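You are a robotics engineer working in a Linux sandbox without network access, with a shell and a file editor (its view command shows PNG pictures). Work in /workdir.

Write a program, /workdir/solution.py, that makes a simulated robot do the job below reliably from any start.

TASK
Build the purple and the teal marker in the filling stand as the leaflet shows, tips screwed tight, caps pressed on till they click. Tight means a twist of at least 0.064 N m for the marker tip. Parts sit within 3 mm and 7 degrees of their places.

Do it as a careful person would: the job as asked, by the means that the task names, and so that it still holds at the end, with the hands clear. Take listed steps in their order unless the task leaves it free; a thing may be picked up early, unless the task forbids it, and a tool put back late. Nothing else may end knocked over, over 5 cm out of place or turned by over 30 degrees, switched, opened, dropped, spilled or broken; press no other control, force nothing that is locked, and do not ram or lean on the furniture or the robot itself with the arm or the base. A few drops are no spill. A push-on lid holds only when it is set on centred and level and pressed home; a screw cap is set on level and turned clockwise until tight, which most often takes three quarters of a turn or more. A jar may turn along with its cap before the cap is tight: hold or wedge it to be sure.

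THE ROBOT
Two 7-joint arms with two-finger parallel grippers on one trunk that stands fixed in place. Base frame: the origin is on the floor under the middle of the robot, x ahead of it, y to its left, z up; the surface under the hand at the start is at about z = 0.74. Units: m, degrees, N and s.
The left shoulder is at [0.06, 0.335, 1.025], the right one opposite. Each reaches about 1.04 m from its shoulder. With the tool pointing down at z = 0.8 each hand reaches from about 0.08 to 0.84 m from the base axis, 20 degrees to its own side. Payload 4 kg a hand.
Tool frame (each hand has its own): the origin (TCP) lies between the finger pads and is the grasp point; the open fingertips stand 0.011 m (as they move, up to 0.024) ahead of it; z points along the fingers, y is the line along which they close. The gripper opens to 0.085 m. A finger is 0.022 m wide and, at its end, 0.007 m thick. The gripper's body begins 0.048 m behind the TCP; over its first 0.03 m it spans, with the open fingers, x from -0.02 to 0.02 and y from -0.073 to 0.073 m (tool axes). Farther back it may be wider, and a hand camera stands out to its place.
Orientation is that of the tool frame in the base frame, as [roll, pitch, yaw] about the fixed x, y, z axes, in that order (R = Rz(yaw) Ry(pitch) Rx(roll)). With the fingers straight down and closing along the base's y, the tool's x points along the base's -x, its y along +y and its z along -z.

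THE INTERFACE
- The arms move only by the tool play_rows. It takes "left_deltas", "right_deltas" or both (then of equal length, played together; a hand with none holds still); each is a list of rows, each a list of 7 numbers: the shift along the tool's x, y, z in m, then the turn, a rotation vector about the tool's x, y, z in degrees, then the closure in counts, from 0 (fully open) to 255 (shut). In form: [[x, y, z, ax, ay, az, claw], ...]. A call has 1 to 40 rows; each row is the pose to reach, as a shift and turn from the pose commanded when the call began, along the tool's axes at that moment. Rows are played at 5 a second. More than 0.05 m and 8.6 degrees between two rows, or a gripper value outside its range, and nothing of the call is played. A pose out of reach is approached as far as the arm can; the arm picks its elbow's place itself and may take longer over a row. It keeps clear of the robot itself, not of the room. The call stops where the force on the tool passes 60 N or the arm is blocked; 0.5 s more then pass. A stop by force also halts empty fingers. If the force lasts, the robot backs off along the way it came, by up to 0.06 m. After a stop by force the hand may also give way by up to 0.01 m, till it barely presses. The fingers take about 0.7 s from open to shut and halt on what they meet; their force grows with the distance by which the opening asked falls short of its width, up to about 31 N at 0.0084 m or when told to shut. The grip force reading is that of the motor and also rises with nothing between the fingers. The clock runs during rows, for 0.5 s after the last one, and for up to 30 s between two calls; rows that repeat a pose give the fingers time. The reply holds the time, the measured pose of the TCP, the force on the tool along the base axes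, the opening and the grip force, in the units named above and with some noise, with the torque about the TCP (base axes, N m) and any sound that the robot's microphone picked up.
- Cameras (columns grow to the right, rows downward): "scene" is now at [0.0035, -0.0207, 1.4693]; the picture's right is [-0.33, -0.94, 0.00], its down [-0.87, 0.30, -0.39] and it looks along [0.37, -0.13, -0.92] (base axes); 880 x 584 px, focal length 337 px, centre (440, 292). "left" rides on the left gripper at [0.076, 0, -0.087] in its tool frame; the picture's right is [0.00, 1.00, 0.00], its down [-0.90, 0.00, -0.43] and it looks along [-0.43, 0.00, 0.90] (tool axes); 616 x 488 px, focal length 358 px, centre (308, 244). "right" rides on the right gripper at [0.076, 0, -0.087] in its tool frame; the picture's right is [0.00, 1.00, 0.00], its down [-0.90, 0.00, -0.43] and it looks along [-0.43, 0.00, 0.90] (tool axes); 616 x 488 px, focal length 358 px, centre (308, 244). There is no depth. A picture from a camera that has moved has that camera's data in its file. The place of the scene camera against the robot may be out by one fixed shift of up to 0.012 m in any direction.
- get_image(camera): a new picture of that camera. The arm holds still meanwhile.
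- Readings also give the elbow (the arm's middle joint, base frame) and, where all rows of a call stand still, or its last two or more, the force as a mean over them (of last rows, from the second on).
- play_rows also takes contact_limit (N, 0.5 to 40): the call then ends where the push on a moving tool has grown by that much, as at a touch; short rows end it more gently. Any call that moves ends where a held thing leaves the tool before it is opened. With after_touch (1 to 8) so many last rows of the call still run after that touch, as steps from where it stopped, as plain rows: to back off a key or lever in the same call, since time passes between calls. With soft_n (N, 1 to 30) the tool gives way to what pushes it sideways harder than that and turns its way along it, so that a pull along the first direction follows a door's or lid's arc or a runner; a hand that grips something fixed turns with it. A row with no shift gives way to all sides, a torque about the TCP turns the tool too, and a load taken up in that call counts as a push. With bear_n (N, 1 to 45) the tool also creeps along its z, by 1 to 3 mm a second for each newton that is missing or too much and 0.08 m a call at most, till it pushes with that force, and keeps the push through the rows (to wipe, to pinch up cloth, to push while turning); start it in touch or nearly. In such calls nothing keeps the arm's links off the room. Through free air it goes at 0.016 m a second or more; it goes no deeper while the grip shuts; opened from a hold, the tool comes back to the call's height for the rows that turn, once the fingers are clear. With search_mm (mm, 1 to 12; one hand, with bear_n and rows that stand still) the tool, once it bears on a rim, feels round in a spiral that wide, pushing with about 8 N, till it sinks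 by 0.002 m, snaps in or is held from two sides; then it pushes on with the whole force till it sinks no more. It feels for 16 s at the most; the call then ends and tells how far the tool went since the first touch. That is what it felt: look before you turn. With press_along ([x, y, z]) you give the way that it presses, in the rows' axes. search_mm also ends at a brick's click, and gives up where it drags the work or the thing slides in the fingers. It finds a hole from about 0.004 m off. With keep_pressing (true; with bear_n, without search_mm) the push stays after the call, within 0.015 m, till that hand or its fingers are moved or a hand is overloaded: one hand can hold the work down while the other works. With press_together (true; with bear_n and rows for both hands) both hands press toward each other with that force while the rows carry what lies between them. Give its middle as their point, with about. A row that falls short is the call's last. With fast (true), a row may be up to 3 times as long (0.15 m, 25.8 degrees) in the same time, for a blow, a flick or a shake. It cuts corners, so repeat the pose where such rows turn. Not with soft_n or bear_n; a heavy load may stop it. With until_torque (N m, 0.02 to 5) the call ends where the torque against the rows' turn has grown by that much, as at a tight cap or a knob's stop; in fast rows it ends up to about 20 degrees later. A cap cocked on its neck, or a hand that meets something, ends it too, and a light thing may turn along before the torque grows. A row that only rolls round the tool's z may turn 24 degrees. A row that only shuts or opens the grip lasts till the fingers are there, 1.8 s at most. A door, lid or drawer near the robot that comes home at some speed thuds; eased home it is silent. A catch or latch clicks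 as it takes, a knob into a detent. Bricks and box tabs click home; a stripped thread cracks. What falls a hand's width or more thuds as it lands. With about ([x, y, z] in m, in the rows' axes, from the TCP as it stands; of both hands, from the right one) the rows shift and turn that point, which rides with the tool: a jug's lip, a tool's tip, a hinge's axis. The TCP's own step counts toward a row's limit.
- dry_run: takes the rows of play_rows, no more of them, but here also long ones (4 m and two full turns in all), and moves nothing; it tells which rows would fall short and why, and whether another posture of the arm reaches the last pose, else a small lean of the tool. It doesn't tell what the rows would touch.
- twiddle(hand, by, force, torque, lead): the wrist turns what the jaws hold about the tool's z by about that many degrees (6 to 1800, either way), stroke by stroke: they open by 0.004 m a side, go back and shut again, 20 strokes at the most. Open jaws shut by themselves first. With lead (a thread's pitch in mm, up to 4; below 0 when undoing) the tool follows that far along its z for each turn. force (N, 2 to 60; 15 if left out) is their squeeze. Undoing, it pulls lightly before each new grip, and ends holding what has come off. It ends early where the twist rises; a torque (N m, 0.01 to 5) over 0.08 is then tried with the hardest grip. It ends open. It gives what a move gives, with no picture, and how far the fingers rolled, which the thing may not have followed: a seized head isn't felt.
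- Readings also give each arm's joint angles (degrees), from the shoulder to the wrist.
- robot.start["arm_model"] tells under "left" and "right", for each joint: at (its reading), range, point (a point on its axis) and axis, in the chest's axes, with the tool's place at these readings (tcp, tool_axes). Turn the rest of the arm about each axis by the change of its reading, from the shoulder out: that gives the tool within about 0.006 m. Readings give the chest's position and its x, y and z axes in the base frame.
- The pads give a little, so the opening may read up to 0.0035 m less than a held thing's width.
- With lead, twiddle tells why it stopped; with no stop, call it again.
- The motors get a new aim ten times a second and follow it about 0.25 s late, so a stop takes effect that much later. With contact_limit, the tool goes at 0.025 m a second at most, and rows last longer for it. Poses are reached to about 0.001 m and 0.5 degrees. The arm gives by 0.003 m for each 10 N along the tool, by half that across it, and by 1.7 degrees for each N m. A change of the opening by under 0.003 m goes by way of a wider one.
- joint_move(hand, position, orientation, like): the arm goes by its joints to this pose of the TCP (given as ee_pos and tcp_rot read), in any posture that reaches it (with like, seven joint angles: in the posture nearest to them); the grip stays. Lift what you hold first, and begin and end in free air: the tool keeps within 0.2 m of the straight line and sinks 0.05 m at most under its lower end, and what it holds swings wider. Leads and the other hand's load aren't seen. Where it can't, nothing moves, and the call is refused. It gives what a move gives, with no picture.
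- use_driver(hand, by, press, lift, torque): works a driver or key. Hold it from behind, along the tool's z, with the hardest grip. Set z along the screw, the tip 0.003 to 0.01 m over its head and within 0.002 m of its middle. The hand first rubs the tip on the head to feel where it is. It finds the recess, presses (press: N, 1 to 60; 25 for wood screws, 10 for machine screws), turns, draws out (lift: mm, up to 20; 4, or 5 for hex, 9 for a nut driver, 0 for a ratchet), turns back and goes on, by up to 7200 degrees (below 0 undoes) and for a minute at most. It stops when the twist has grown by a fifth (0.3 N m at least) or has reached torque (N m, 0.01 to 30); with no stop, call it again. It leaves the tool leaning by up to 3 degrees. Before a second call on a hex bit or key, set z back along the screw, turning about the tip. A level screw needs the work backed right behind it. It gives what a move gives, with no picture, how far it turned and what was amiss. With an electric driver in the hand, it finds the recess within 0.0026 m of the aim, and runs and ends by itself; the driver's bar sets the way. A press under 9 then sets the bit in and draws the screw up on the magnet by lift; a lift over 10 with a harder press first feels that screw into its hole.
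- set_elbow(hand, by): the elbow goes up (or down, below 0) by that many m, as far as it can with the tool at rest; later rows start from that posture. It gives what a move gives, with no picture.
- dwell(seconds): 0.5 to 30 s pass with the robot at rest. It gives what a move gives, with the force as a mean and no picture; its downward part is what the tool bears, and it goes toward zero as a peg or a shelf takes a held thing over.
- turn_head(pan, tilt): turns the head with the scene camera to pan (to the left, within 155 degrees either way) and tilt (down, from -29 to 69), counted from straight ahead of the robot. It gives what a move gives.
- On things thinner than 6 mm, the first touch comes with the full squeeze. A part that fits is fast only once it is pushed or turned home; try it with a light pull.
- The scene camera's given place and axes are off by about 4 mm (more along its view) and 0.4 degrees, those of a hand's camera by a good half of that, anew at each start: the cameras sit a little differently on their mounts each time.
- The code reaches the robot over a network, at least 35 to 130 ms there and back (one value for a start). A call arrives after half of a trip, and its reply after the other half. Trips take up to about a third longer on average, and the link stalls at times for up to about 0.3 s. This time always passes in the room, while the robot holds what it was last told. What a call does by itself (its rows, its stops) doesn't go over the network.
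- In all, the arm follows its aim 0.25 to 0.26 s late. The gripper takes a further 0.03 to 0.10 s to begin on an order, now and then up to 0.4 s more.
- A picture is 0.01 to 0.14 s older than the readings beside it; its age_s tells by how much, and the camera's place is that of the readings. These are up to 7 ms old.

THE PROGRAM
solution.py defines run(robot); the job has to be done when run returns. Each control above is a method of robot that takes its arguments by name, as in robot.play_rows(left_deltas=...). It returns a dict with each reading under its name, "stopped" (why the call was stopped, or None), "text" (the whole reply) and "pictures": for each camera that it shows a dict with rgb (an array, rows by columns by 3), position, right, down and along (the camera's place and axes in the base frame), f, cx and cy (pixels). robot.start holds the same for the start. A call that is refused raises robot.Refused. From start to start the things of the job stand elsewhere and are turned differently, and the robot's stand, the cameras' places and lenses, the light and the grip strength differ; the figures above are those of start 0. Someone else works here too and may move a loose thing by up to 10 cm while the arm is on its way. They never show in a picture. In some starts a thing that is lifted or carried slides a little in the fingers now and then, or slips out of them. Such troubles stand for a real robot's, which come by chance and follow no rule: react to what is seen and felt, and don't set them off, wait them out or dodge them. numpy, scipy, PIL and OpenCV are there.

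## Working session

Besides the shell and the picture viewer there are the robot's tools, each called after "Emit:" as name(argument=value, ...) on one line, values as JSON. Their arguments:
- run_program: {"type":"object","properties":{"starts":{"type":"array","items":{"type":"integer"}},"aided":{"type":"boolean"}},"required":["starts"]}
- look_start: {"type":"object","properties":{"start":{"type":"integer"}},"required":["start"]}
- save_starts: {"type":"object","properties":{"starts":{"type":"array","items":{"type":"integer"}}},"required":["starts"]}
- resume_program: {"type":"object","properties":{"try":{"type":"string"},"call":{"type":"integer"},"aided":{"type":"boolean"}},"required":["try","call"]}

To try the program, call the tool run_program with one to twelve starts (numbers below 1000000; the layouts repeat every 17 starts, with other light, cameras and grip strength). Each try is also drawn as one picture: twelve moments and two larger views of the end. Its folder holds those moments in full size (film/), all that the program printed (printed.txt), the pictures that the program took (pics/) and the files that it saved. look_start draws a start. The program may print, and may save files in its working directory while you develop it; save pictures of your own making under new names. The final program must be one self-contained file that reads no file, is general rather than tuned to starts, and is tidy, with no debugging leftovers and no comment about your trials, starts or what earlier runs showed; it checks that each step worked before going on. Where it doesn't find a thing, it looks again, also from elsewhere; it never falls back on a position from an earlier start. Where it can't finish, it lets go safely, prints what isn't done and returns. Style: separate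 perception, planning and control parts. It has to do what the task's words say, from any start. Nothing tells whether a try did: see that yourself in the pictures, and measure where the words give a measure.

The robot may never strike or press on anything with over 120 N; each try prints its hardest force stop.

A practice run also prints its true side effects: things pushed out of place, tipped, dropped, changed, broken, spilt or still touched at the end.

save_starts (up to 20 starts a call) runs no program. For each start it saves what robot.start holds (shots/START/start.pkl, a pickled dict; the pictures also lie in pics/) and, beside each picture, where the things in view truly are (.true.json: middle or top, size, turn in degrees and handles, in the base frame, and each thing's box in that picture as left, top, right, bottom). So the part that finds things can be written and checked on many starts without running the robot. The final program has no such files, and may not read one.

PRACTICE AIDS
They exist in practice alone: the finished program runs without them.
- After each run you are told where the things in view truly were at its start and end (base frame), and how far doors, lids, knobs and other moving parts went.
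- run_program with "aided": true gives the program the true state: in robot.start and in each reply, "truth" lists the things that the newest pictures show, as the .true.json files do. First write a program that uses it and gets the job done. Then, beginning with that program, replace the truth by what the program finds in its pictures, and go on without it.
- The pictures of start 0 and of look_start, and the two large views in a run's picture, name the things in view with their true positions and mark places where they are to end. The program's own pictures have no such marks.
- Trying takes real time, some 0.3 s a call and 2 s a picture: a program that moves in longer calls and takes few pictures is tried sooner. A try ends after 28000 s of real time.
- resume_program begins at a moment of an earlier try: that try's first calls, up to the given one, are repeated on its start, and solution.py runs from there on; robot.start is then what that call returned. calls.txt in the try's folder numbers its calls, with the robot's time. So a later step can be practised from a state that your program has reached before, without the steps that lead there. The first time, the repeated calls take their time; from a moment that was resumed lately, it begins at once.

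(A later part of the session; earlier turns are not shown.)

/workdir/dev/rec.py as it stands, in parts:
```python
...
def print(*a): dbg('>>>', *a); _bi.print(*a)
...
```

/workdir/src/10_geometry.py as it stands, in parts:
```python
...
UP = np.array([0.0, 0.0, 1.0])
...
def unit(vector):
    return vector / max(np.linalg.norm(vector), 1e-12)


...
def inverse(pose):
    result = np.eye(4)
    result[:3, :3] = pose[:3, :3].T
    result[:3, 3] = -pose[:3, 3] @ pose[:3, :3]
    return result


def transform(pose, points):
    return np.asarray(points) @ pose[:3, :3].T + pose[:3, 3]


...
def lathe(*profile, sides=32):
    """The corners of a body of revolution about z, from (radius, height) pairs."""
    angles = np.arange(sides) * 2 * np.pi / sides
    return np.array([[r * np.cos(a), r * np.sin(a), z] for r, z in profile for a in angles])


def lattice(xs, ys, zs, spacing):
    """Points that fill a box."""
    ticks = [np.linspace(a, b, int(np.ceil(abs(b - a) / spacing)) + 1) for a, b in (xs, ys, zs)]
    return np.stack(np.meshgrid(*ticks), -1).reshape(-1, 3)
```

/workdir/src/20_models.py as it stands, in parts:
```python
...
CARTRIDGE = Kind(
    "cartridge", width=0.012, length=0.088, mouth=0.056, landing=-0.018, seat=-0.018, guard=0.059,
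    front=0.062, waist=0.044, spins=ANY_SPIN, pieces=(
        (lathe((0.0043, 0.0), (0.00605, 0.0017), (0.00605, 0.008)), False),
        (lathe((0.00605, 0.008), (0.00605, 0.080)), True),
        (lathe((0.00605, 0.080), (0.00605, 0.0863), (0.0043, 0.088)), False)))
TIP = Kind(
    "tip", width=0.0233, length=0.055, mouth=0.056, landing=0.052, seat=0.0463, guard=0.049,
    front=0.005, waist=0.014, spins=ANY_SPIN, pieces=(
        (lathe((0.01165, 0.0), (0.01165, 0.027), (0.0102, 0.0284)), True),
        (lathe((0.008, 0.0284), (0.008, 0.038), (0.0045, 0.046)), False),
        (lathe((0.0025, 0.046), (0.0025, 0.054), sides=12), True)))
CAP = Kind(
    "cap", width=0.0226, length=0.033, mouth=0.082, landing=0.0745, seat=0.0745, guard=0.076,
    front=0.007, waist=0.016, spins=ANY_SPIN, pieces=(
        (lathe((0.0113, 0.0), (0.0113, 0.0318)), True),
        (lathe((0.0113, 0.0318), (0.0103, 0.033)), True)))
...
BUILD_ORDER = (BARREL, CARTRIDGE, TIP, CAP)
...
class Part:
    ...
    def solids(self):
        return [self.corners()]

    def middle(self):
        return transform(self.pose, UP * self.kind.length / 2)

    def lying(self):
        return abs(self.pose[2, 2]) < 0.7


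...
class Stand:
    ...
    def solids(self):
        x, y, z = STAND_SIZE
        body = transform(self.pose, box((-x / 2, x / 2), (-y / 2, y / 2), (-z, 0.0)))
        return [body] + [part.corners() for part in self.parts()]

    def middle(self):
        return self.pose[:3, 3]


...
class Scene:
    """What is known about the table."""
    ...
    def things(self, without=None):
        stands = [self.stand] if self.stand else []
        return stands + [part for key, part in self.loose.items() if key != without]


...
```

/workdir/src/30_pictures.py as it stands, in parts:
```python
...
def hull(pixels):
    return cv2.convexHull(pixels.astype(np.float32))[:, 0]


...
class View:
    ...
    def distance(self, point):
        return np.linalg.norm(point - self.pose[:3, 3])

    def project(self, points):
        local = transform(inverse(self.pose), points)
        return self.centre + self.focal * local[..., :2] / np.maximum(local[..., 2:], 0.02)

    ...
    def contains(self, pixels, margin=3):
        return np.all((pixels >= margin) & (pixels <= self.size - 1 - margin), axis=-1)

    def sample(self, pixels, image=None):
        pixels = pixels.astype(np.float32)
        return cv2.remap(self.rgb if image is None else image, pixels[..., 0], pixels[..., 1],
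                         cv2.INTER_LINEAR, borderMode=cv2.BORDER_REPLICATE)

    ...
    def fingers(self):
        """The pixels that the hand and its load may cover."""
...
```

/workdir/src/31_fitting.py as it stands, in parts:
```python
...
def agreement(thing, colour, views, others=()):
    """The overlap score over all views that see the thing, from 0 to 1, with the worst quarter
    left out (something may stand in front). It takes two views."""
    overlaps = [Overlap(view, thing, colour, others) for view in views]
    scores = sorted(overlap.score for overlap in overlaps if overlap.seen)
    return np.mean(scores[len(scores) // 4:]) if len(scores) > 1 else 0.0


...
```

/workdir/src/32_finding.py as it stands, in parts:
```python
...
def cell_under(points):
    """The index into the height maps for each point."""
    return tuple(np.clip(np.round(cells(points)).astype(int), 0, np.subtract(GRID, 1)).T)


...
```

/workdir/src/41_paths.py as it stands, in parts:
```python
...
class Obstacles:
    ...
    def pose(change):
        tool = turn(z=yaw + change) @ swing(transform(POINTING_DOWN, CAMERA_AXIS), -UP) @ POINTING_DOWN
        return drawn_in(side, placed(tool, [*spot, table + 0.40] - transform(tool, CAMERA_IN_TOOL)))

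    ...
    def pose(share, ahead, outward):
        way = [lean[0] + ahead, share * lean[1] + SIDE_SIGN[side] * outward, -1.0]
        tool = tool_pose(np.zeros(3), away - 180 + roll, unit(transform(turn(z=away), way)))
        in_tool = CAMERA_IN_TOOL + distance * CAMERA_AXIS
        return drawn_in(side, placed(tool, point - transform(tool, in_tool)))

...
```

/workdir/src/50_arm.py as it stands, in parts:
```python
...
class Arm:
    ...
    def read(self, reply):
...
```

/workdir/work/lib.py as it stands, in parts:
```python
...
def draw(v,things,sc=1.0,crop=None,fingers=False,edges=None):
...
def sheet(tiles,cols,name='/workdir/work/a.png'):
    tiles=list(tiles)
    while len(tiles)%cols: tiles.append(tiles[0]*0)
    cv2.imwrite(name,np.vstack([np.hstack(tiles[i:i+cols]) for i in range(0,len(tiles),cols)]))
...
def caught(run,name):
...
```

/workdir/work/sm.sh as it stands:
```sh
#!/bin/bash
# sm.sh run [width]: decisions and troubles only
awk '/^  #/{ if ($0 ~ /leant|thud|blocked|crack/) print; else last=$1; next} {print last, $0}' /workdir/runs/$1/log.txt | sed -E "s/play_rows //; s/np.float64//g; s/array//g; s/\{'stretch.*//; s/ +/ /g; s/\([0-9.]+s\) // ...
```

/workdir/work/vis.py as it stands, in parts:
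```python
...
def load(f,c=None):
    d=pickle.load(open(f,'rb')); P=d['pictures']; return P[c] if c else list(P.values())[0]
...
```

```bash
cd /workdir; ls runs | tr '\n' ' '; echo; for r in runs/015* runs/016* runs/017* runs/018*; do [ -f $r/log.txt ] && grep -B3 "slipped out" $r/log.txt | grep -v dwell | cut -c1-230 | sed "s|^|$(basename $r) |"; done; cat work/t40.py; cat work/data.py
```

```text
002_start0 003_start0 004_start0 005_start0 006_start0 007_start0 008_start0 009_start0 010_start0 011_start0 012_start1 012_start10 012_start11 012_start12 012_start2 012_start3 012_start4 012_start5 012_start6 012_start7 012_start8 012_start9 013_start1 014_start1 015_start0 015_start1 016_start2 016_start3 016_start4 016_start5 016_start6 016_start7 017_start10 017_start11 017_start12 017_start13 017_start3 017_start5 017_start8 017_start9 018_start12 018_start13 018_start14 018_start15 018_start16 018_start9 019_start0 019_start1 019_start2 019_start4 019_start6 019_start7 020_start0 020_start1 020_start14 020_start5 
015_start1 == seat cost 0.0 right teal tip tool [496.2 106.2 860.4] yaw 125 tilt 12 lean -12 spin 120 lying False {'stretch': 0.63, 'twist': 13.38, 'bend': 65.66, 'roll': -88.43}
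015_start1   #207 play_rows t=485.7 r 11  [0.4949, 0.1076, 0.9128] [179.5, 11.9, -54.6] F [0.4, -0.1, -0.8] w 0.0 J [45, 48, 12, 60, -22, 75, -85] E [0.28, -0.11, 1.31] stopped in row 11 (right hand): the held thing left the tool; the comman
015_start1 >>> teal tip: it slipped out of the fingers
016_start3 == lay cost 10.1 right purple barrel tool [ 449.2 -221.7  767. ] yaw -135 tilt 0 lean 90 spin None lying True {'stretch': 0.41, 'twist': -0.0, 'bend': 27.52, 'roll': 28.77, 'room': 0.41}
016_start3   #83 play_rows t=158.0 r 10  [0.4494, -0.2221, 0.8766] [-179.8, -0.1, 44.9] F [0.3, 0.0, -1.0] w 0.0 J [18, 25, 4, 109, -3, 46, 33] E [0.23, -0.28, 1.41] stopped in row 10 (right hand): the held thing left the tool; the commanded
016_start3 >>> purple barrel: it slipped out of the fingers
016_start5   #94 picture right
016_start5   #95 play_rows t=213.2 r 11  [0.5886, -0.2401, 1.0297] [179.8, -25.6, 0.0] F [0.0, -0.2, -0.2] w 0.0001 J [38, 17, 33, 98, -8, 43, -3] E [0.16, -0.26, 1.43]  ['heard: thud']
016_start5 >>> teal barrel: it slipped out of the fingers
017_start11   #45 play_rows t=82.8 r 8  [0.5062, -0.1003, 0.8847] [-176.1, -11.5, 101.1] F [0.2, -0.3, 0.6] w 0.0208 J [18, 36, -3, 88, -12, 58, 88] E [0.3, -0.25, 1.37]  
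017_start11   #46 play_rows t=84.2 r 7  [0.4752, -0.1058, 0.8856] [-176.8, -15.8, 118.0] F [1.3, 0.1, -0.3] w 0.0 J [12, 36, -9, 91, -11, 60, 104] E [0.3, -0.28, 1.37] stopped in row 4 (right hand): the held thing left the tool; the commanded
017_start11 >>> purple barrel: it slipped out of the fingers
017_start3 == seat cost 0.0 left purple cap tool [495.9  99.6 884.7] yaw 99 tilt 24 lean 24 spin 165 lying False {'stretch': 0.45, 'twist': -35.47, 'bend': 40.38, 'roll': -92.99, 'room': 0.38, 'flare': -0.05, 'lead': 0.43}
017_start3   #305 play_rows t=656.6 l 15  [0.5591, 0.0607, 0.932] [-179.7, -22.7, -66.6] F [1.5, 0.8, 0.0] w 0.0005 J [13, 31, -10, 92, -16, 42, 57] E [0.27, 0.29, 1.39] stopped in row 11 (left hand): the held thing left the tool; the comman
017_start3 >>> purple cap: it slipped out of the fingers
017_start9 == lay cost 8.7 right teal barrel tool [ 450.9 -136.6  768.1] yaw -90 tilt 20 lean 70 spin None lying True {'stretch': 0.5, 'twist': -20.31, 'bend': 51.03, 'roll': 37.24, 'room': 0.34, 'flare': -0.19, 'lead': 0.5}
017_start9   #48 play_rows t=87.2 r 9  [0.4819, -0.1287, 0.8851] [-179.9, 14.8, 43.3] F [-0.1, 0.2, -0.4] w 0.0 J [42, 42, 26, 81, -12, 75, 27] E [0.27, -0.14, 1.34] stopped in row 9 (right hand): the held thing left the tool; the commanded 
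017_start9 >>> teal barrel: it slipped out of the fingers
from lib import *
import sys,re
# after each drop: the clearest survey view of the dropped part
T=[]
for run in sys.argv[1:]:
    log=pickle.load(open(f'/workdir/runs/{run}/log.pkl','rb')); txt=open(f'/workdir/runs/{run}/log.txt').read()
    FP=caught(run,'find_parts')
    for m in re.finditer(r'#(\d+) [^\n]*\n-- DROP (\w+) (\w+)',txt):
        n,colour,kind=int(m[1]),m[2],m[3]
        i,a,r=next(f for f in FP if f[0]>n); V=a[1]; st=a[2]
        p=[q for q in r if q.colour==colour and q.kind.name==kind]
        if not p: print(run,n,colour,kind,'not loose'); continue
        p=p[0]; tr=[t for j in range(n+3,i+1) for t in log[j][2].get('truth',[]) or [] if t['name']==NAMES[kind]]
        t=min(tr,key=lambda t:np.linalg.norm(np.array(t['centre'])-p.middle()))
        print(len(T),run,n,p,'est',mm(p.middle()),'lying',p.lying(),'true',t['centre'],'tilt',t['tilt'])
        v=min((v for v in V if Overlap(v,p,colour,[st]).seen),key=lambda v:np.linalg.norm(v.project(p.middle())-v.centre))
        T.append(draw(v,[p],290,crop=(v.project(p.middle()),75)))
sheet(T,5)
import pickle,glob,cv2,numpy as np,json,os
def load_run(d):
    "-> list of (call, args, reply) with rgb restored"
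    log=pickle.load(open(d+'/log.pkl','rb'))
    files={c:sorted(glob.glob(f'{d}/pics/*_{c}.png')) for c in ('left','right','scene')}
    n={c:0 for c in files}
    for name,k,r in log:
        for c,p in r['pictures'].items():
            if n[c]<len(files[c]): p['file']=files[c][n[c]]; p['rgb']=cv2.imread(files[c][n[c]])[:,:,::-1].copy(); n[c]+=1
    return log
def truth(log):
    t={}
    for _,_,r in log:
        for x in r.get('truth',[]): t[(x['name'],tuple(x['centre']))]=x
    return list(t.values())
```

View /workdir/start0/pics/000_scene.png

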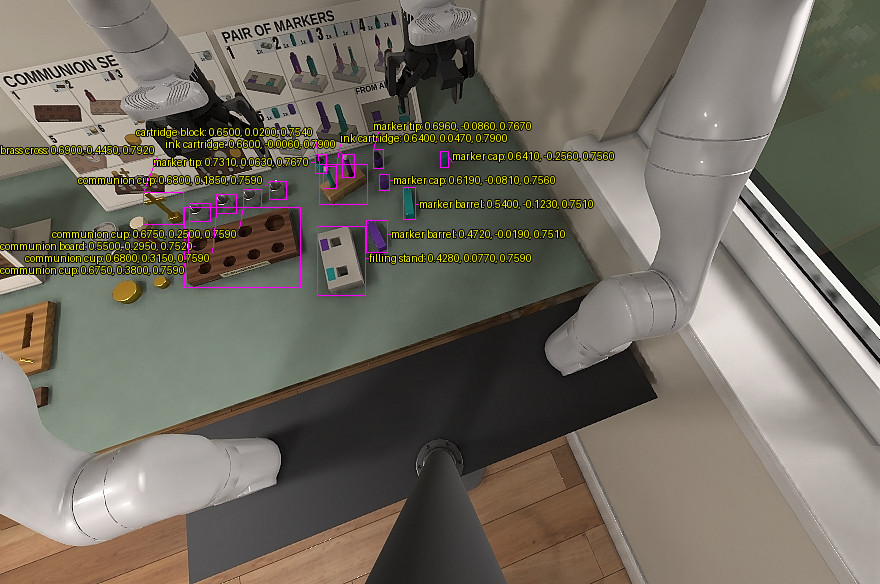

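```bash
cd /workdir/work; cat >> lib.py <<'EOF'
def scene_after(run,n):
    "the scene of the first survey that ends after call n, with its views"
    i,a,r=next(f for f in caught(run,'find_parts') if f[0]>n); j,b,c=next(f for f in caught(run,'map_clutter') if f[0]>=i)
    st=a[2]; return Scene(b[1],c.astype(np.float32),st,{p.key:p for p in r}),a[1]
def plan_view(sc,c,half=0.11,px=440,extra=()):
    "top view of clutter and things round c; x up, y left"
    s=px/(2*half); to=lambda P:np.c_[(c[1]+half-np.asarray(P)[:,1])*s,(c[0]+half-np.asarray(P)[:,0])*s]
    u,v=np.meshgrid(np.arange(px),np.arange(px)); P=np.stack([c[0]+half-v/s,c[1]+half-u/s],-1).reshape(-1,2)
    h=sc.clutter[cell_under(P)].reshape(px,px); g=np.where(h>0,np.clip(90+h*2500,0,255),30).astype(np.uint8); im=np.dstack([g,g,g]).copy()
    for t in sc.things():
        for k in t.solids(): cv2.polylines(im,[np.round(hull(to(k))).astype(np.int32)],True,(0,255,255),1)
    for k,col in extra: cv2.polylines(im,[np.round(hull(to(k))).astype(np.int32)],True,col,1)
    return im
def top_view(v,c,z,half=0.11,px=440):
    s=px/(2*half); u,w=np.meshgrid(np.arange(px),np.arange(px)); P=np.stack([c[0]+half-w/s,c[1]+half-u/s,0*u+z],-1)
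    return (255*np.clip(v.sample(v.project(P))[:,:,::-1]/255,0,1)**0.6).astype(np.uint8)
K={k.name:k for k in BUILD_ORDER}
EOF
cat > t41.py <<'EOF'
from lib import *
T=[];U=[]
for run,n,kind in (('020_start0',310,'tip'),('020_start5',139,'cartridge'),('020_start14',156,'cartridge')):
    sc,V=scene_after(run,n)
    p=next(p for p in sc.loose.values() if p.kind.name==kind and p.lying()); c=p.middle()
    v=min(V,key=lambda v:np.linalg.norm((v.pose[:3,3]-c)[:2]))
    T.append(plan_view(sc,c)); U.append(top_view(v,c,sc.table+0.006))
sheet(T+U,3)
EOF
python t41.py && echo ok
```

```text
ok
```

View /workdir/work/a.png

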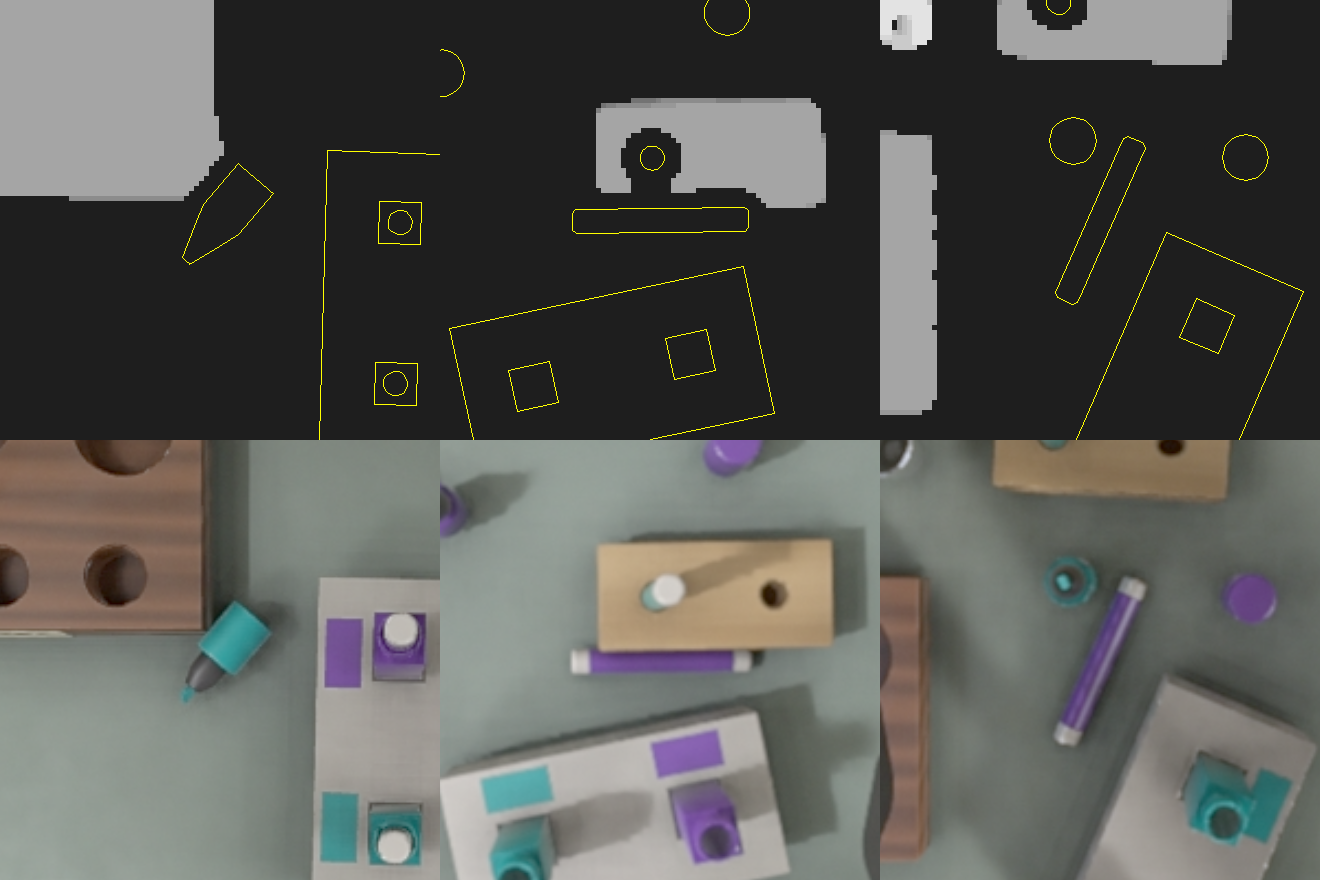

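```bash
cd /workdir/work; cat > t42.py <<'EOF'
from lib import *
import sys,os
T=[]
for run in sorted(os.path.basename(r) for r in glob.glob('/workdir/runs/01[79]*')+glob.glob('/workdir/runs/020*')):
    if not os.path.exists(f'/workdir/runs/{run}/caught.pkl'): continue
    log=pickle.load(open(f'/workdir/runs/{run}/log.pkl','rb'))
    tr=[(j,t) for j in range(len(log)) for t in log[j][2].get('truth',[]) or [] if t['name']=='marker cap' and t['tilt']>20 and t['centre'][2]<0.80]
    seen={}
    for j,t in tr: seen.setdefault(tuple(np.round(t['centre'],2)),[]).append((j,t))
    for k,v in seen.items():
        if len(v)>2: print(run,[j for j,_ in v],{a:b for a,b in v[0][1].items() if a not in('name','box','size')})
EOF
python t42.py
```

```text
020_start0 [509, 510, 511, 512, 513, 514, 515, 516, 517, 518, 519, 520, 521, 522, 523, 524, 525, 526, 527, 528, 529, 530, 531, 532, 533, 534, 535, 536, 537, 538, 539, 540, 541] {'centre': [0.497, -0.136, 0.752], 'yaw': -10.0, 'tilt': 90, 'foot_top_z': [0.736, 0.767]}
020_start5 [411, 412, 413, 414, 415, 416, 417, 418, 419, 420, 421, 422, 423, 424, 425, 426, 427, 428, 429, 430, 431, 432, 433, 434, 435, 436, 437, 438, 439, 440, 441, 442, 443] {'centre': [0.522, -0.128, 0.752], 'yaw': 45.0, 'tilt': 90, 'foot_top_z': [0.737, 0.767]}
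020_start5 [460, 461, 462, 463, 464, 465, 466, 467, 468, 469, 470, 471, 472, 473, 474, 475, 476, 477, 478, 479, 480, 481, 482, 483, 484, 485, 486, 487, 488, 489, 490, 491, 492, 493, 494, 495, 496, 497, 498, 499, 500, 501, 502, 503, 504, 505, 506, 507, 508, 509, 510, 511, 512, 513, 514, 515, 516, 517] {'centre': [0.406, 0.319, 0.752], 'yaw': 90.0, 'tilt': 90, 'foot_top_z': [0.735, 0.768]}
020_start5 [524, 525, 526, 527, 528, 529, 530, 531, 532, 533, 534, 535, 536, 537, 538, 539, 540] {'centre': [0.452, -0.141, 0.752], 'yaw': 135.0, 'tilt': 90, 'foot_top_z': [0.735, 0.768]}
020_start5 [541, 542, 543] {'centre': [0.45, -0.139, 0.792], 'yaw': 135.0, 'tilt': 90, 'foot_top_z': [0.776, 0.808]}
```

```bash
cd /workdir/work; ./sm.sh 020_start5 150 | awk '{n=substr($1,2)+0} n>=405' | grep -v -e fit_marker -e find_stand | cut -c1-140 | head -48; cat > t43.py <<'EOF'
from lib import *
T=[]
for run,n in (('020_start0',508),('020_start5',410),('020_start5',459)):
    sc,V=scene_after(run,n)
    p=next(p for p in sc.loose.values() if p.kind is CAP and p.lying())
    R=[(a,r) for i,a,r in caught(run,'track_resting') if i>n and r is not None and r.key==p.key][:3]
    W=V[-6:]+R[-1][0][1][:3]
    for v in (W+W[-1:]*3)[:9]: T.append(draw(v,[],150,crop=(v.project(p.middle()),0.028*v.focal/v.distance(p.middle()))))
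sheet(T,9)
EOF
python t43.py && echo ok
```

```text
#406 * track_resting [496.1 -175.8 756. ] moved [-0. 0.2 0. ] 0.0 TRUE-EST [-0.1 -0.2 -0. ] tilt 0/0
#410 == seat cost 0.0 right teal cap tool [522.7 87.9 884.8] yaw 116 tilt 12 lean -12 spin 15 
 #411 t=773.2 r 7 [0.5099 -0.0256 0.9315] [180.0 12.1 -62.2] F [0.0 -0.3 0.3] w 0.0002 J [34 37 13 77 -21 69 -78] E [0.27 -0.19 1.36] stoppe
#412 >>> teal cap: it slipped out of the fingers
#414 == survey teal cap
#433 * measure_top None
#433 * find_parts teal cap [522 -128 751] lying 135 | purple cap [709 -7 756] | purple cartridge [605 26 746] lying -89 | purple tip [679 13
#433 == take cost 1.3 right teal cap tool [512.4 -118.8 767.7] yaw -45 tilt 35 lean 55 spin None lying True 
#437 * track_resting [521.4 -128.1 750.8] moved [-0.5 0.2 0. ] 1.2 TRUE-EST [0.6 0.1 1.2] tilt 90/90
#439 * track_resting [521.7 -128.3 750.8] moved [0.2 -0.2 0. ] 0.0 TRUE-EST [0.3 0.3 1.2] tilt 90/90
#441 * track_resting [521.7 -128.4 750.8] moved [0. -0. 0.] 0.3 TRUE-EST [0.3 0.4 1.2] tilt 90/90
#444 == seat cost 0.5 right teal cap tool [529.2 74.5 881.8] yaw -64 tilt 55 lean 55 spin 195 
#449 * track_held foot [-13.9 0.2 27.9] moved [1.2 0.2 -3.1] [-0. 0.6 -0. ] TRUE-EST [-1.8 -0.2 2.2] tilt 180/1
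#452 * track_held foot [-13.8 0.1 27.7] moved [0. -0. -0.2] [0. -0.1 0. ] TRUE-EST [-2.4 -0.8 2.5] tilt 179/0
#456 -- insert goal [528.1 76.6 879.1] off [-0.8 -2.2 2.6]
#458 -- inserted off [1.1 1.8 -5.6]
 #459 t=853.6 r 3 [0.5285 0.0794 0.8734] [178.9 -55.0 116.9] F [-0.1 0.3 0.2] w 0.0362 J [12 59 -11 69 -49 70 123] E [0.41 -0.26 1.24] [hear
#460 == inspect teal cap
#466 * measure_top None
#466 >>> teal cap: it is not on its marker
#468 == survey teal cap
#486 * measure_top None
#486 * find_parts teal cap [406 320 751] lying -1 | purple cap [709 -7 756] | purple cartridge [605 26 746] lying 91 | purple tip [679 136 7
#486 == take cost 9.7 left teal cap tool [411.2 319.6 768.1] yaw 179 tilt 20 lean 70 spin None lying True 
#508 * calibrate True [529. 50.6 777.5] [76.9 -0.9 -87.9] 0.32
#511 * track_resting [405.1 319.1 750.8] moved [-0.4 -0.6 0. ] 1.5 TRUE-EST [0.9 -0.1 1.2] tilt 90/90
#513 * track_resting [405.2 319.3 750.8] moved [0.1 0.2 0. ] 0.6 TRUE-EST [0.8 -0.3 1.2] tilt 90/90
#515 * track_resting [405.3 319.4 750.8] moved [0. 0.2 0. ] 0.1 TRUE-EST [0.7 -0.4 1.2] tilt 90/90
#518 == lay cost 7.7 left teal cap tool [454.8 -136.2 768.1] yaw -135 tilt 20 lean 70 spin None lying True 
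#522 * track_held foot [-15.1 -0.2 22.5] moved [-0.3 -0.2 -1.2] [0. -0.6 0. ] TRUE-EST [0.2 -0.2 -0.5] tilt 91/91
#526 == take cost 1.7 left teal cap tool [460.4 -130.5 767.7] yaw 45 tilt 35 lean -55 spin None lying True 
#534 * track_resting [449.9 -138.4 750.8] moved [-1. 1.6 0. ] 1.0 TRUE-EST [0.1 0.4 1.2] tilt 90/90
#536 * track_resting [450. -138.4 750.8] moved [0.1 -0. 0. ] 0.2 TRUE-EST [-0. 0.4 1.2] tilt 90/90
#538 * track_resting [450. -138.6 750.8] moved [-0. -0.2 0. ] 1.9 TRUE-EST [0. 0.6 1.2] tilt 90/90
#542 == seat cost 0.0 left teal cap tool [512. 75.8 881.2] yaw 56 tilt 55 lean -55 spin 315 
#546 * track_held foot [14.5 -0.3 30.7] moved [-0.1 -0.3 0.1] [0. 0. -0.] TRUE-EST [0.6 0.4 -1.3] tilt 0/0
#548 * track_held foot [14.4 -0.3 30.9] moved [-0.1 -0. 0.1] [0. 0. -0.] TRUE-EST [0.6 0. -1.7] tilt 0/0
#552 -- insert goal [512.8 77.2 881.1] off [0.3 0.1 10.8]
#554 -- inserted off [0.6 -0.4 0.1]
#556 == inspect teal cap
#562 * measure_top over seat -0.2 TRUE-EST [-0.1 0. 0.6] tilt 0/0
#565 >>> Not done: purple cartridge purple tip purple cap.
ok
```

View /workdir/work/a.png

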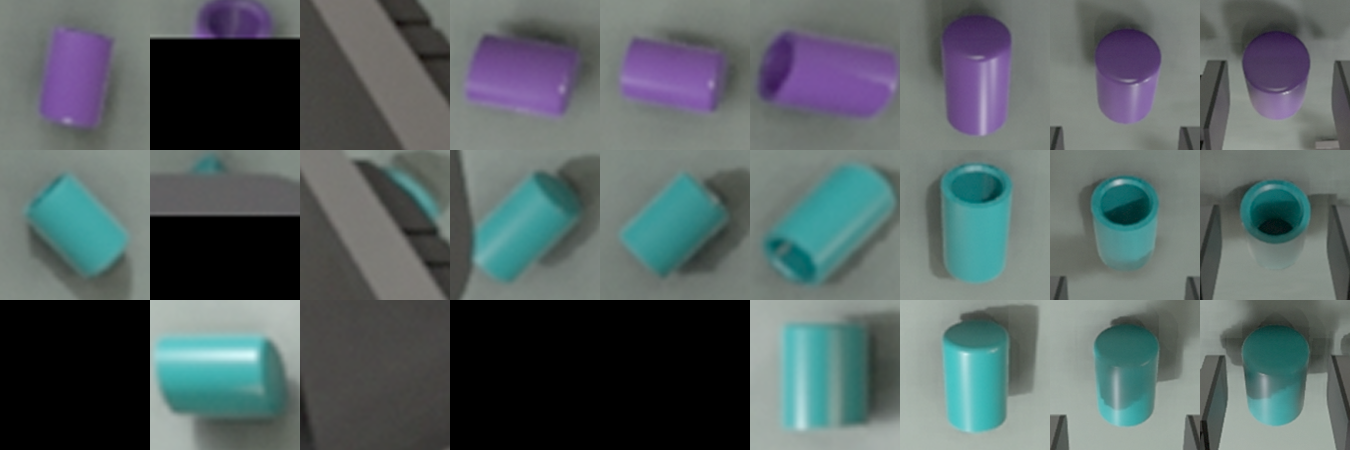

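```bash
cd /workdir/work; cat > t44.py <<'EOF'
from lib import *
import os
def meas(v,p):
    c=transform(inverse(p.pose),v.pose[:3,3]); h=0.0 if c[2]<0.016 else CAP.length
    f=abs(unit(c-UP*h)[2]); size=f*v.focal/v.distance(p.middle())*1e-3
    px=v.project(transform(p.pose,lathe(*[(r,h) for r in (0.004,0.0072,0.0097)]))).reshape(3,-1,2)
    if not v.contains(px).all() or v.fingers[tuple(np.round(px.reshape(-1,2)).astype(int).T[::-1])].any(): return None
    L=np.log(v.sample(px).sum(-1)+30)
    return size,f,np.mean(np.abs(L[1]-L[2])),np.median(np.abs(L[1]-L[2])),np.mean(L[2]-L[1]),np.mean(L[2]-L[0])
C=[]
for run in sorted(os.path.basename(r) for r in glob.glob('/workdir/runs/01[89]*')+glob.glob('/workdir/runs/020*')):
    for i,a,r in caught(run,'track_resting'):
        if r is None or r.kind is not CAP: continue
        m=meas(a[1][-1],r)
        if m is None: continue
        if r.lying(): print(run,i,r,np.round(m,3))
        else: C.append(m)
    for i,a,r in caught(run,'find_parts')[:1]:
        for p in r:
            if p.kind is CAP: C+= [m for m in (meas(v,p) for v in a[1]) if m]
C=np.array(C)
for lo,hi in ((0,.7),(.7,1.2),(1.2,9)):
    S=C[(C[:,0]>lo)&(C[:,0]<=hi)]; print(lo,len(S),'\n',np.percentile(S,[0,50,95,100],axis=0))
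for run,n in (('020_start0',508),('020_start5',410)):
    sc,V=scene_after(run,n); p=next(p for p in sc.loose.values() if p.kind is CAP and p.lying())
    for v in V: print(run,np.round(meas(v,p) or 0,3))
EOF
python t44.py
```

```text
020_start0 534 purple cap [1.049 0.582 0.08  0.082 0.008 0.001]
020_start0 536 purple cap [ 2.038  0.83   0.103  0.072 -0.048 -0.085]
020_start0 539 purple cap [ 2.453  0.916  0.097  0.047 -0.08  -0.119]
020_start5 437 teal cap [1.026 0.579 0.3   0.281 0.026 0.17 ]
020_start5 439 teal cap [1.981 0.824 0.526 0.572 0.248 0.358]
020_start5 441 teal cap [2.398 0.919 0.507 0.532 0.361 0.577]
020_start5 511 teal cap [0.749 0.447 0.056 0.035 0.037 0.031]
020_start5 513 teal cap [ 1.579  0.664  0.088  0.074 -0.039 -0.096]
020_start5 515 teal cap [ 2.084  0.766  0.126  0.101 -0.04  -0.077]
020_start5 534 teal cap [ 0.1    0.068  0.038  0.025 -0.016 -0.049]
020_start5 536 teal cap [ 0.215  0.099  0.074  0.065  0.009 -0.012]
020_start5 538 teal cap [0.282 0.106 0.162 0.133 0.118 0.073]
0 44 
 [[ 0.483  0.713  0.021  0.013 -0.094 -0.12 ]
 [ 0.633  0.818  0.067  0.044  0.012  0.011]
 [ 0.672  0.846  0.097  0.079  0.053  0.059]
 [ 0.683  0.856  0.106  0.093  0.062  0.096]]
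0.7 77 
 [[ 0.704  0.411  0.038  0.011 -0.082 -0.119]
 [ 0.799  0.925  0.065  0.042  0.027  0.031]
 [ 0.927  0.998  0.091  0.072  0.065  0.071]
 [ 1.192  0.999  0.095  0.092  0.077  0.077]]
1.2 62 
 [[ 1.41   0.576  0.034  0.031 -0.247 -0.313]
 [ 1.909  0.894  0.078  0.063  0.029  0.038]
 [ 2.542  0.985  0.176  0.153  0.087  0.179]
 [ 2.708  0.993  0.247  0.251  0.162  0.303]]
020_start0 [0.026 0.028 0.042 0.022 0.03  0.038]
020_start0 0
020_start0 0
020_start0 [0.127 0.149 0.057 0.043 0.031 0.056]
020_start0 [0.158 0.176 0.044 0.029 0.02  0.024]
020_start0 [0.327 0.414 0.192 0.202 0.192 0.181]
020_start5 [0.124 0.138 0.088 0.079 0.085 0.091]
020_start5 0
020_start5 0
020_start5 [0.27  0.316 0.118 0.073 0.102 0.117]
020_start5 [ 0.025  0.028  0.074  0.062 -0.026 -0.079]
020_start5 [0.355 0.452 0.184 0.171 0.12  0.091]
```

```bash
cd /workdir/work; ./sm.sh 020_start1 150 | awk '{n=substr($1,2)+0} n>=283' | grep -v -e fit_marker -e find_stand | cut -c1-150 | head -30; cat > t45.py <<'EOF'
from lib import *
T=[]
for run,n,kind,colour in (('020_start1',286,TIP,None),('020_start14',352,TIP,None),('020_start1',178,CARTRIDGE,None)):
    sc,V=scene_after(run,n)
    p=next(p for p in sc.loose.values() if p.kind is kind and (p.lying() or p.pose[2,3]>0.77))
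    R=[a for i,a,r in caught(run,'track_resting') if i>n and a[0].key==p.key][:1]
    W=V[-6:]+(R[0][1][:1] if R else V[-1:])
    for v in W: T.append(draw(v,[p],190,crop=(v.project(p.middle()),0.06*v.focal/v.distance(p.middle()))))
sheet(T,7)
EOF
python t45.py && echo ok
```

```text
#285 == seat cost 0.0 right purple tip tool [415.7 102.1 858.7] yaw 140 tilt 0 lean -0 spin 135 
#286 -- DROP purple tip [439.3 79.7 867.9]
 #287 t=461.1 r 3 [0.4395 0.0795 0.8971] [179.9 0.3 -44.6] F [0.5 0.1 0.5] w 0.0381 J [52 41 9 75 -7 65 -87] E [0.24 -0.12 1.35] [heard: thud]
#288 >>> purple tip: it slipped out of the fingers
#290 == survey purple tip
#309 * measure_top None
#309 * find_parts purple cap [691 -92 756] | teal cap [738 -50 756] | teal tip [378 -78 767] | teal cartridge [485 198 746] lying 94 MISSING purple ti
#326 * measure_top None
#326 * find_parts purple cap [691 -92 756] | teal cap [738 -49 756] | teal tip [379 -78 767] | purple tip [401 99 789] lying -164 MISSING teal cartrid
#326 == take cost 5.1 right purple tip tool [400.2 98.7 805.9] yaw 16 tilt 35 lean 55 spin None lying True 
#332 * track_resting None
#332 >>> purple tip: it is not where it was
#334 == survey purple tip
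#352 * measure_top None
#352 * find_parts purple cap [691 -92 756] | teal cap [738 -49 756] | teal tip [379 -78 767] | teal cartridge [485 198 746] lying -86 MISSING purple t
#370 * measure_top None
#370 * find_parts purple cap [691 -92 756] | teal cap [738 -50 756] | teal tip [379 -78 767] | purple tip [400 100 789] lying -169 MISSING teal cartri
#370 == take cost 4.9 right purple tip tool [400. 99.7 805.9] yaw 11 tilt 35 lean 55 spin None lying True 
#377 * track_resting None
#377 >>> purple tip: it is not where it was
#380 == survey purple tip
#399 * measure_top None
#399 * find_parts purple cap [691 -92 756] | teal cap [738 -50 756] | teal tip [378 -78 767] | teal cartridge [485 198 746] lying -86 MISSING purple t
#417 * measure_top None
#417 * find_parts purple cap [691 -92 756] | teal cap [738 -49 756] | teal tip [379 -78 767] MISSING teal cartridge MISSING purple tip
#417 >>> purple tip: it is not to be seen
#422 >>> Not done: teal cartridge purple tip teal tip purple cap teal cap.Traceback (most recent call last):
  File "/workdir/work/t45.py", line 5, in <module>
    p=next(p for p in sc.loose.values() if p.kind is kind and (p.lying() or p.pose[2,3]>0.77))
StopIteration
```

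```bash
cd /workdir/work; sed -i "s/('020_start1',286/('020_start1',312/" t45.py; python t45.py && echo ok
```

```text
ok
```

View /workdir/work/a.png

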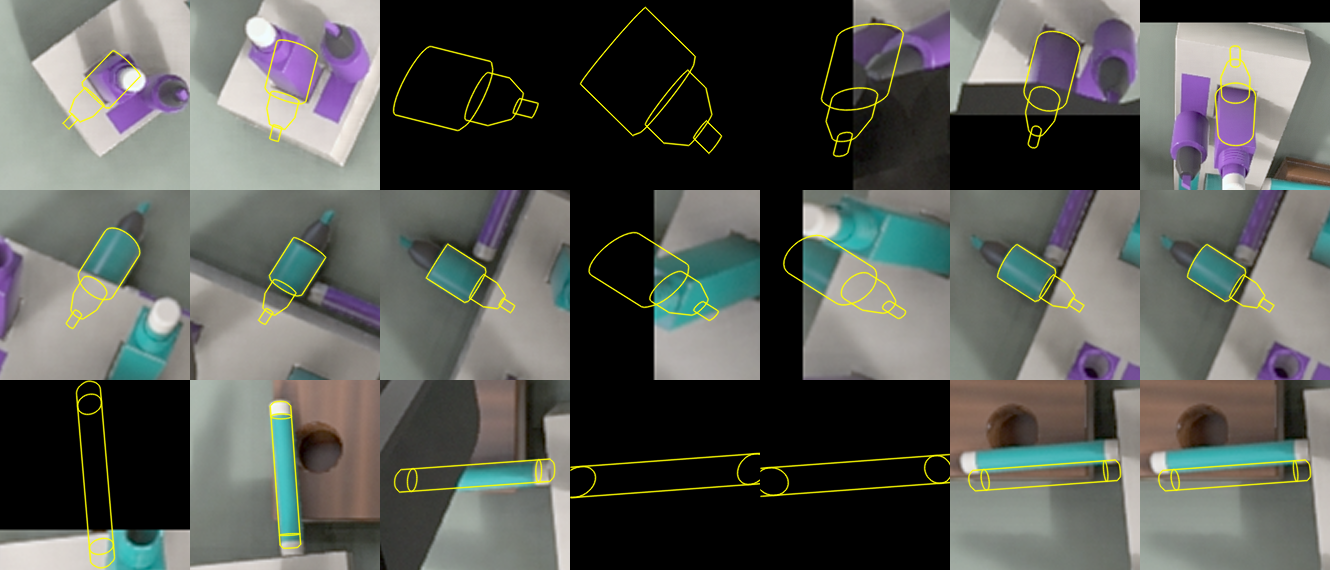

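```bash
cd /workdir/work; python - <<'EOF'
import re
s=open('t44.py').read()
a=s.index("    px=v.project"); b=s.index("C=[]")
s=s[:a]+'''    px=v.project(transform(p.pose,lathe(*[(r,h) for r in (0.0078,0.0082,0.0086,0.009)]))).reshape(4,-1,2)
    if not v.contains(px).all() or v.fingers[tuple(np.round(px.reshape(-1,2)).astype(int).T[::-1])].any(): return None
    t=(np.roll(px,1,1)-np.roll(px,-1,1))@(1,1j); d=-(t/abs(t))**2
    e=v.sample(px,v.contours); c=np.maximum(e[...,0]*d.real+e[...,1]*d.imag,0)
    return size,f,*c.mean(1),np.median(c[:3].max(0))
'''+s[b:]
open('t44.py','w').write(s)
EOF
python t44.py; cat > t46.py <<'EOF'
from lib import *
import os
S={};D=[]
for run in sorted(os.path.basename(r) for r in glob.glob('/workdir/runs/01[78]*')):
    for i,a,r in caught(run,'find_parts')[:1]:
        if len(a)<3 or not isinstance(a[2],Stand): 
            st=next(x for x in a[2] if isinstance(x,Stand)) if isinstance(a[2],list) else a[3][0]
        else: st=a[2]
        for p in r:
            S.setdefault(p.kind.name,[]).append(round(float(agreement(p,p.colour,a[1],[st]+[q for q in r if q is not p])),2))
            if p.kind is TIP:
                for v in a[1]:
                    px=v.project(transform(p.pose,lattice((-.003,.003),(-.003,.003),(.034,.043),.002)))
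                    if v.contains(px).all() and not v.fingers[tuple(np.round(px).astype(int).T[::-1])].any():
                        D.append(np.percentile(v.sample(px[None])[0].mean(-1),[25,50,75])/np.median(v.rgb[v.table].mean(-1)))
for k,v in S.items(): print(k,sorted(v))
print(np.percentile(D,[0,5,50,95,100],axis=0))
EOF
python t46.py
```

```text
020_start0 534 purple cap [1.049 0.582 0.036 0.051 0.086 0.146 0.092]
020_start0 536 purple cap [2.038 0.83  0.023 0.032 0.044 0.071 0.013]
020_start0 539 purple cap [2.453 0.916 0.016 0.016 0.019 0.03  0.003]
020_start5 437 teal cap [1.026 0.579 0.192 0.236 0.289 0.4   0.301]
020_start5 439 teal cap [1.981 0.824 0.153 0.188 0.373 0.524 0.41 ]
020_start5 441 teal cap [2.398 0.919 0.197 0.224 0.273 0.356 0.427]
020_start5 511 teal cap [0.749 0.447 0.107 0.164 0.24  0.32  0.263]
020_start5 513 teal cap [1.579 0.664 0.048 0.05  0.052 0.075 0.029]
020_start5 515 teal cap [2.084 0.766 0.038 0.043 0.049 0.063 0.034]
020_start5 534 teal cap [0.1   0.068 0.537 0.541 0.542 0.539 0.661]
020_start5 536 teal cap [0.215 0.099 0.357 0.367 0.377 0.382 0.419]
020_start5 538 teal cap [0.282 0.106 0.315 0.324 0.331 0.333 0.271]
0 44 
 [[0.483 0.713 0.043 0.087 0.151 0.215 0.134]
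 [0.633 0.818 0.114 0.175 0.255 0.332 0.265]
 [0.672 0.846 0.226 0.306 0.399 0.502 0.489]
 [0.683 0.856 0.288 0.367 0.447 0.554 0.532]]
0.7 77 
 [[0.704 0.411 0.011 0.016 0.033 0.099 0.024]
 [0.799 0.925 0.112 0.164 0.245 0.325 0.244]
 [0.927 0.998 0.299 0.398 0.475 0.513 0.5  ]
 [1.192 0.999 0.361 0.443 0.548 0.624 0.616]]
1.2 62 
 [[1.41  0.576 0.002 0.004 0.007 0.012 0.   ]
 [1.909 0.894 0.012 0.018 0.043 0.109 0.018]
 [2.542 0.985 0.054 0.089 0.175 0.287 0.081]
 [2.708 0.993 0.116 0.219 0.338 0.445 0.318]]
020_start0 [0.026 0.028 0.567 0.563 0.555 0.544 0.579]
020_start0 0
020_start0 0
020_start0 [0.127 0.149 0.361 0.355 0.348 0.338 0.393]
020_start0 [0.158 0.176 0.419 0.415 0.41  0.401 0.431]
020_start0 [0.327 0.414 0.502 0.563 0.611 0.646 0.649]
020_start5 [0.124 0.138 0.505 0.497 0.486 0.473 0.628]
020_start5 0
020_start5 0
020_start5 [0.27  0.316 0.388 0.407 0.419 0.432 0.394]
020_start5 [0.025 0.028 0.539 0.538 0.53  0.519 0.61 ]
020_start5 [0.355 0.452 0.307 0.408 0.499 0.573 0.508]Traceback (most recent call last):
  File "/workdir/work/t46.py", line 7, in <module>
    st=next(x for x in a[2] if isinstance(x,Stand)) if isinstance(a[2],list) else a[3][0]
       ~~~~^^^^^^^^^^^^^^^^^^^^^^^^^^^^^^^^^^^^^^^^
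StopIteration
```

```bash
cd /workdir/work; cat > t46.py <<'EOF'
from lib import *
import os
S={};D=[]
for run in sorted(os.path.basename(r) for r in glob.glob('/workdir/runs/01[789]*')+glob.glob('/workdir/runs/020*')):
    for i,a,r in caught(run,'find_parts')[:1]:
        st=next(x for y in a[2:] for x in (y if isinstance(y,list) else [y]) if isinstance(x,Stand))
        for p in r:
            S.setdefault(p.kind.name,[]).append(round(float(agreement(p,p.colour,a[1],[st]+[q for q in r if q is not p])),2))
            if p.kind is TIP:
                for v in a[1]:
                    px=v.project(transform(p.pose,lattice((-.003,.003),(-.003,.003),(.034,.043),.002)))
                    if v.contains(px).all() and not v.fingers[tuple(np.round(px).astype(int).T[::-1])].any():
                        D.append(np.percentile(v.sample(px[None])[0].mean(-1),[25,50,75])/np.median(v.rgb[v.table].mean(-1)))
for k,v in S.items(): print(k,sorted(v))
print(np.percentile(D,[0,5,50,95,100],axis=0))
EOF
python t46.py
```

```text
barrel [0.9, 0.91, 0.92, 0.92, 0.92, 0.92, 0.92, 0.92, 0.93, 0.93, 0.93, 0.93, 0.93, 0.93, 0.93, 0.94, 0.94, 0.94, 0.94, 0.94, 0.94, 0.94, 0.94, 0.94, 0.94, 0.94, 0.94, 0.95, 0.95, 0.95, 0.95, 0.95, 0.95, 0.95, 0.95, 0.95, 0.95, 0.96, 0.96, 0.96, 0.96, 0.96, 0.96, 0.97]
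cap [0.84, 0.85, 0.88, 0.88, 0.89, 0.9, 0.91, 0.91, 0.91, 0.91, 0.92, 0.92, 0.92, 0.92, 0.92, 0.92, 0.93, 0.93, 0.93, 0.93, 0.93, 0.93, 0.93, 0.93, 0.94, 0.94, 0.94, 0.94, 0.94, 0.94, 0.94, 0.94, 0.95, 0.95, 0.95, 0.95, 0.95, 0.95, 0.95, 0.96, 0.96, 0.96, 0.96, 0.96]
tip [0.71, 0.74, 0.76, 0.78, 0.78, 0.78, 0.78, 0.79, 0.79, 0.79, 0.79, 0.79, 0.79, 0.8, 0.8, 0.8, 0.81, 0.81, 0.81, 0.81, 0.82, 0.82, 0.82, 0.82, 0.82, 0.82, 0.82, 0.82, 0.82, 0.82, 0.82, 0.83, 0.83, 0.83, 0.84, 0.84, 0.84, 0.84, 0.84, 0.84, 0.85, 0.85, 0.87]
cartridge [0.71, 0.78, 0.78, 0.79, 0.79, 0.8, 0.8, 0.8, 0.8, 0.81, 0.81, 0.82, 0.82, 0.82, 0.82, 0.83, 0.83, 0.83, 0.84, 0.84, 0.84, 0.84, 0.84, 0.84, 0.85, 0.85, 0.85, 0.85, 0.86, 0.86, 0.86, 0.86, 0.86, 0.86, 0.87, 0.87, 0.88, 0.88, 0.88, 0.88, 0.89, 0.89, 0.91]
[[0.172 0.199 0.228]
 [0.234 0.266 0.291]
 [0.314 0.37  0.461]
 [0.524 0.691 0.846]
 [0.73  0.891 1.777]]
```

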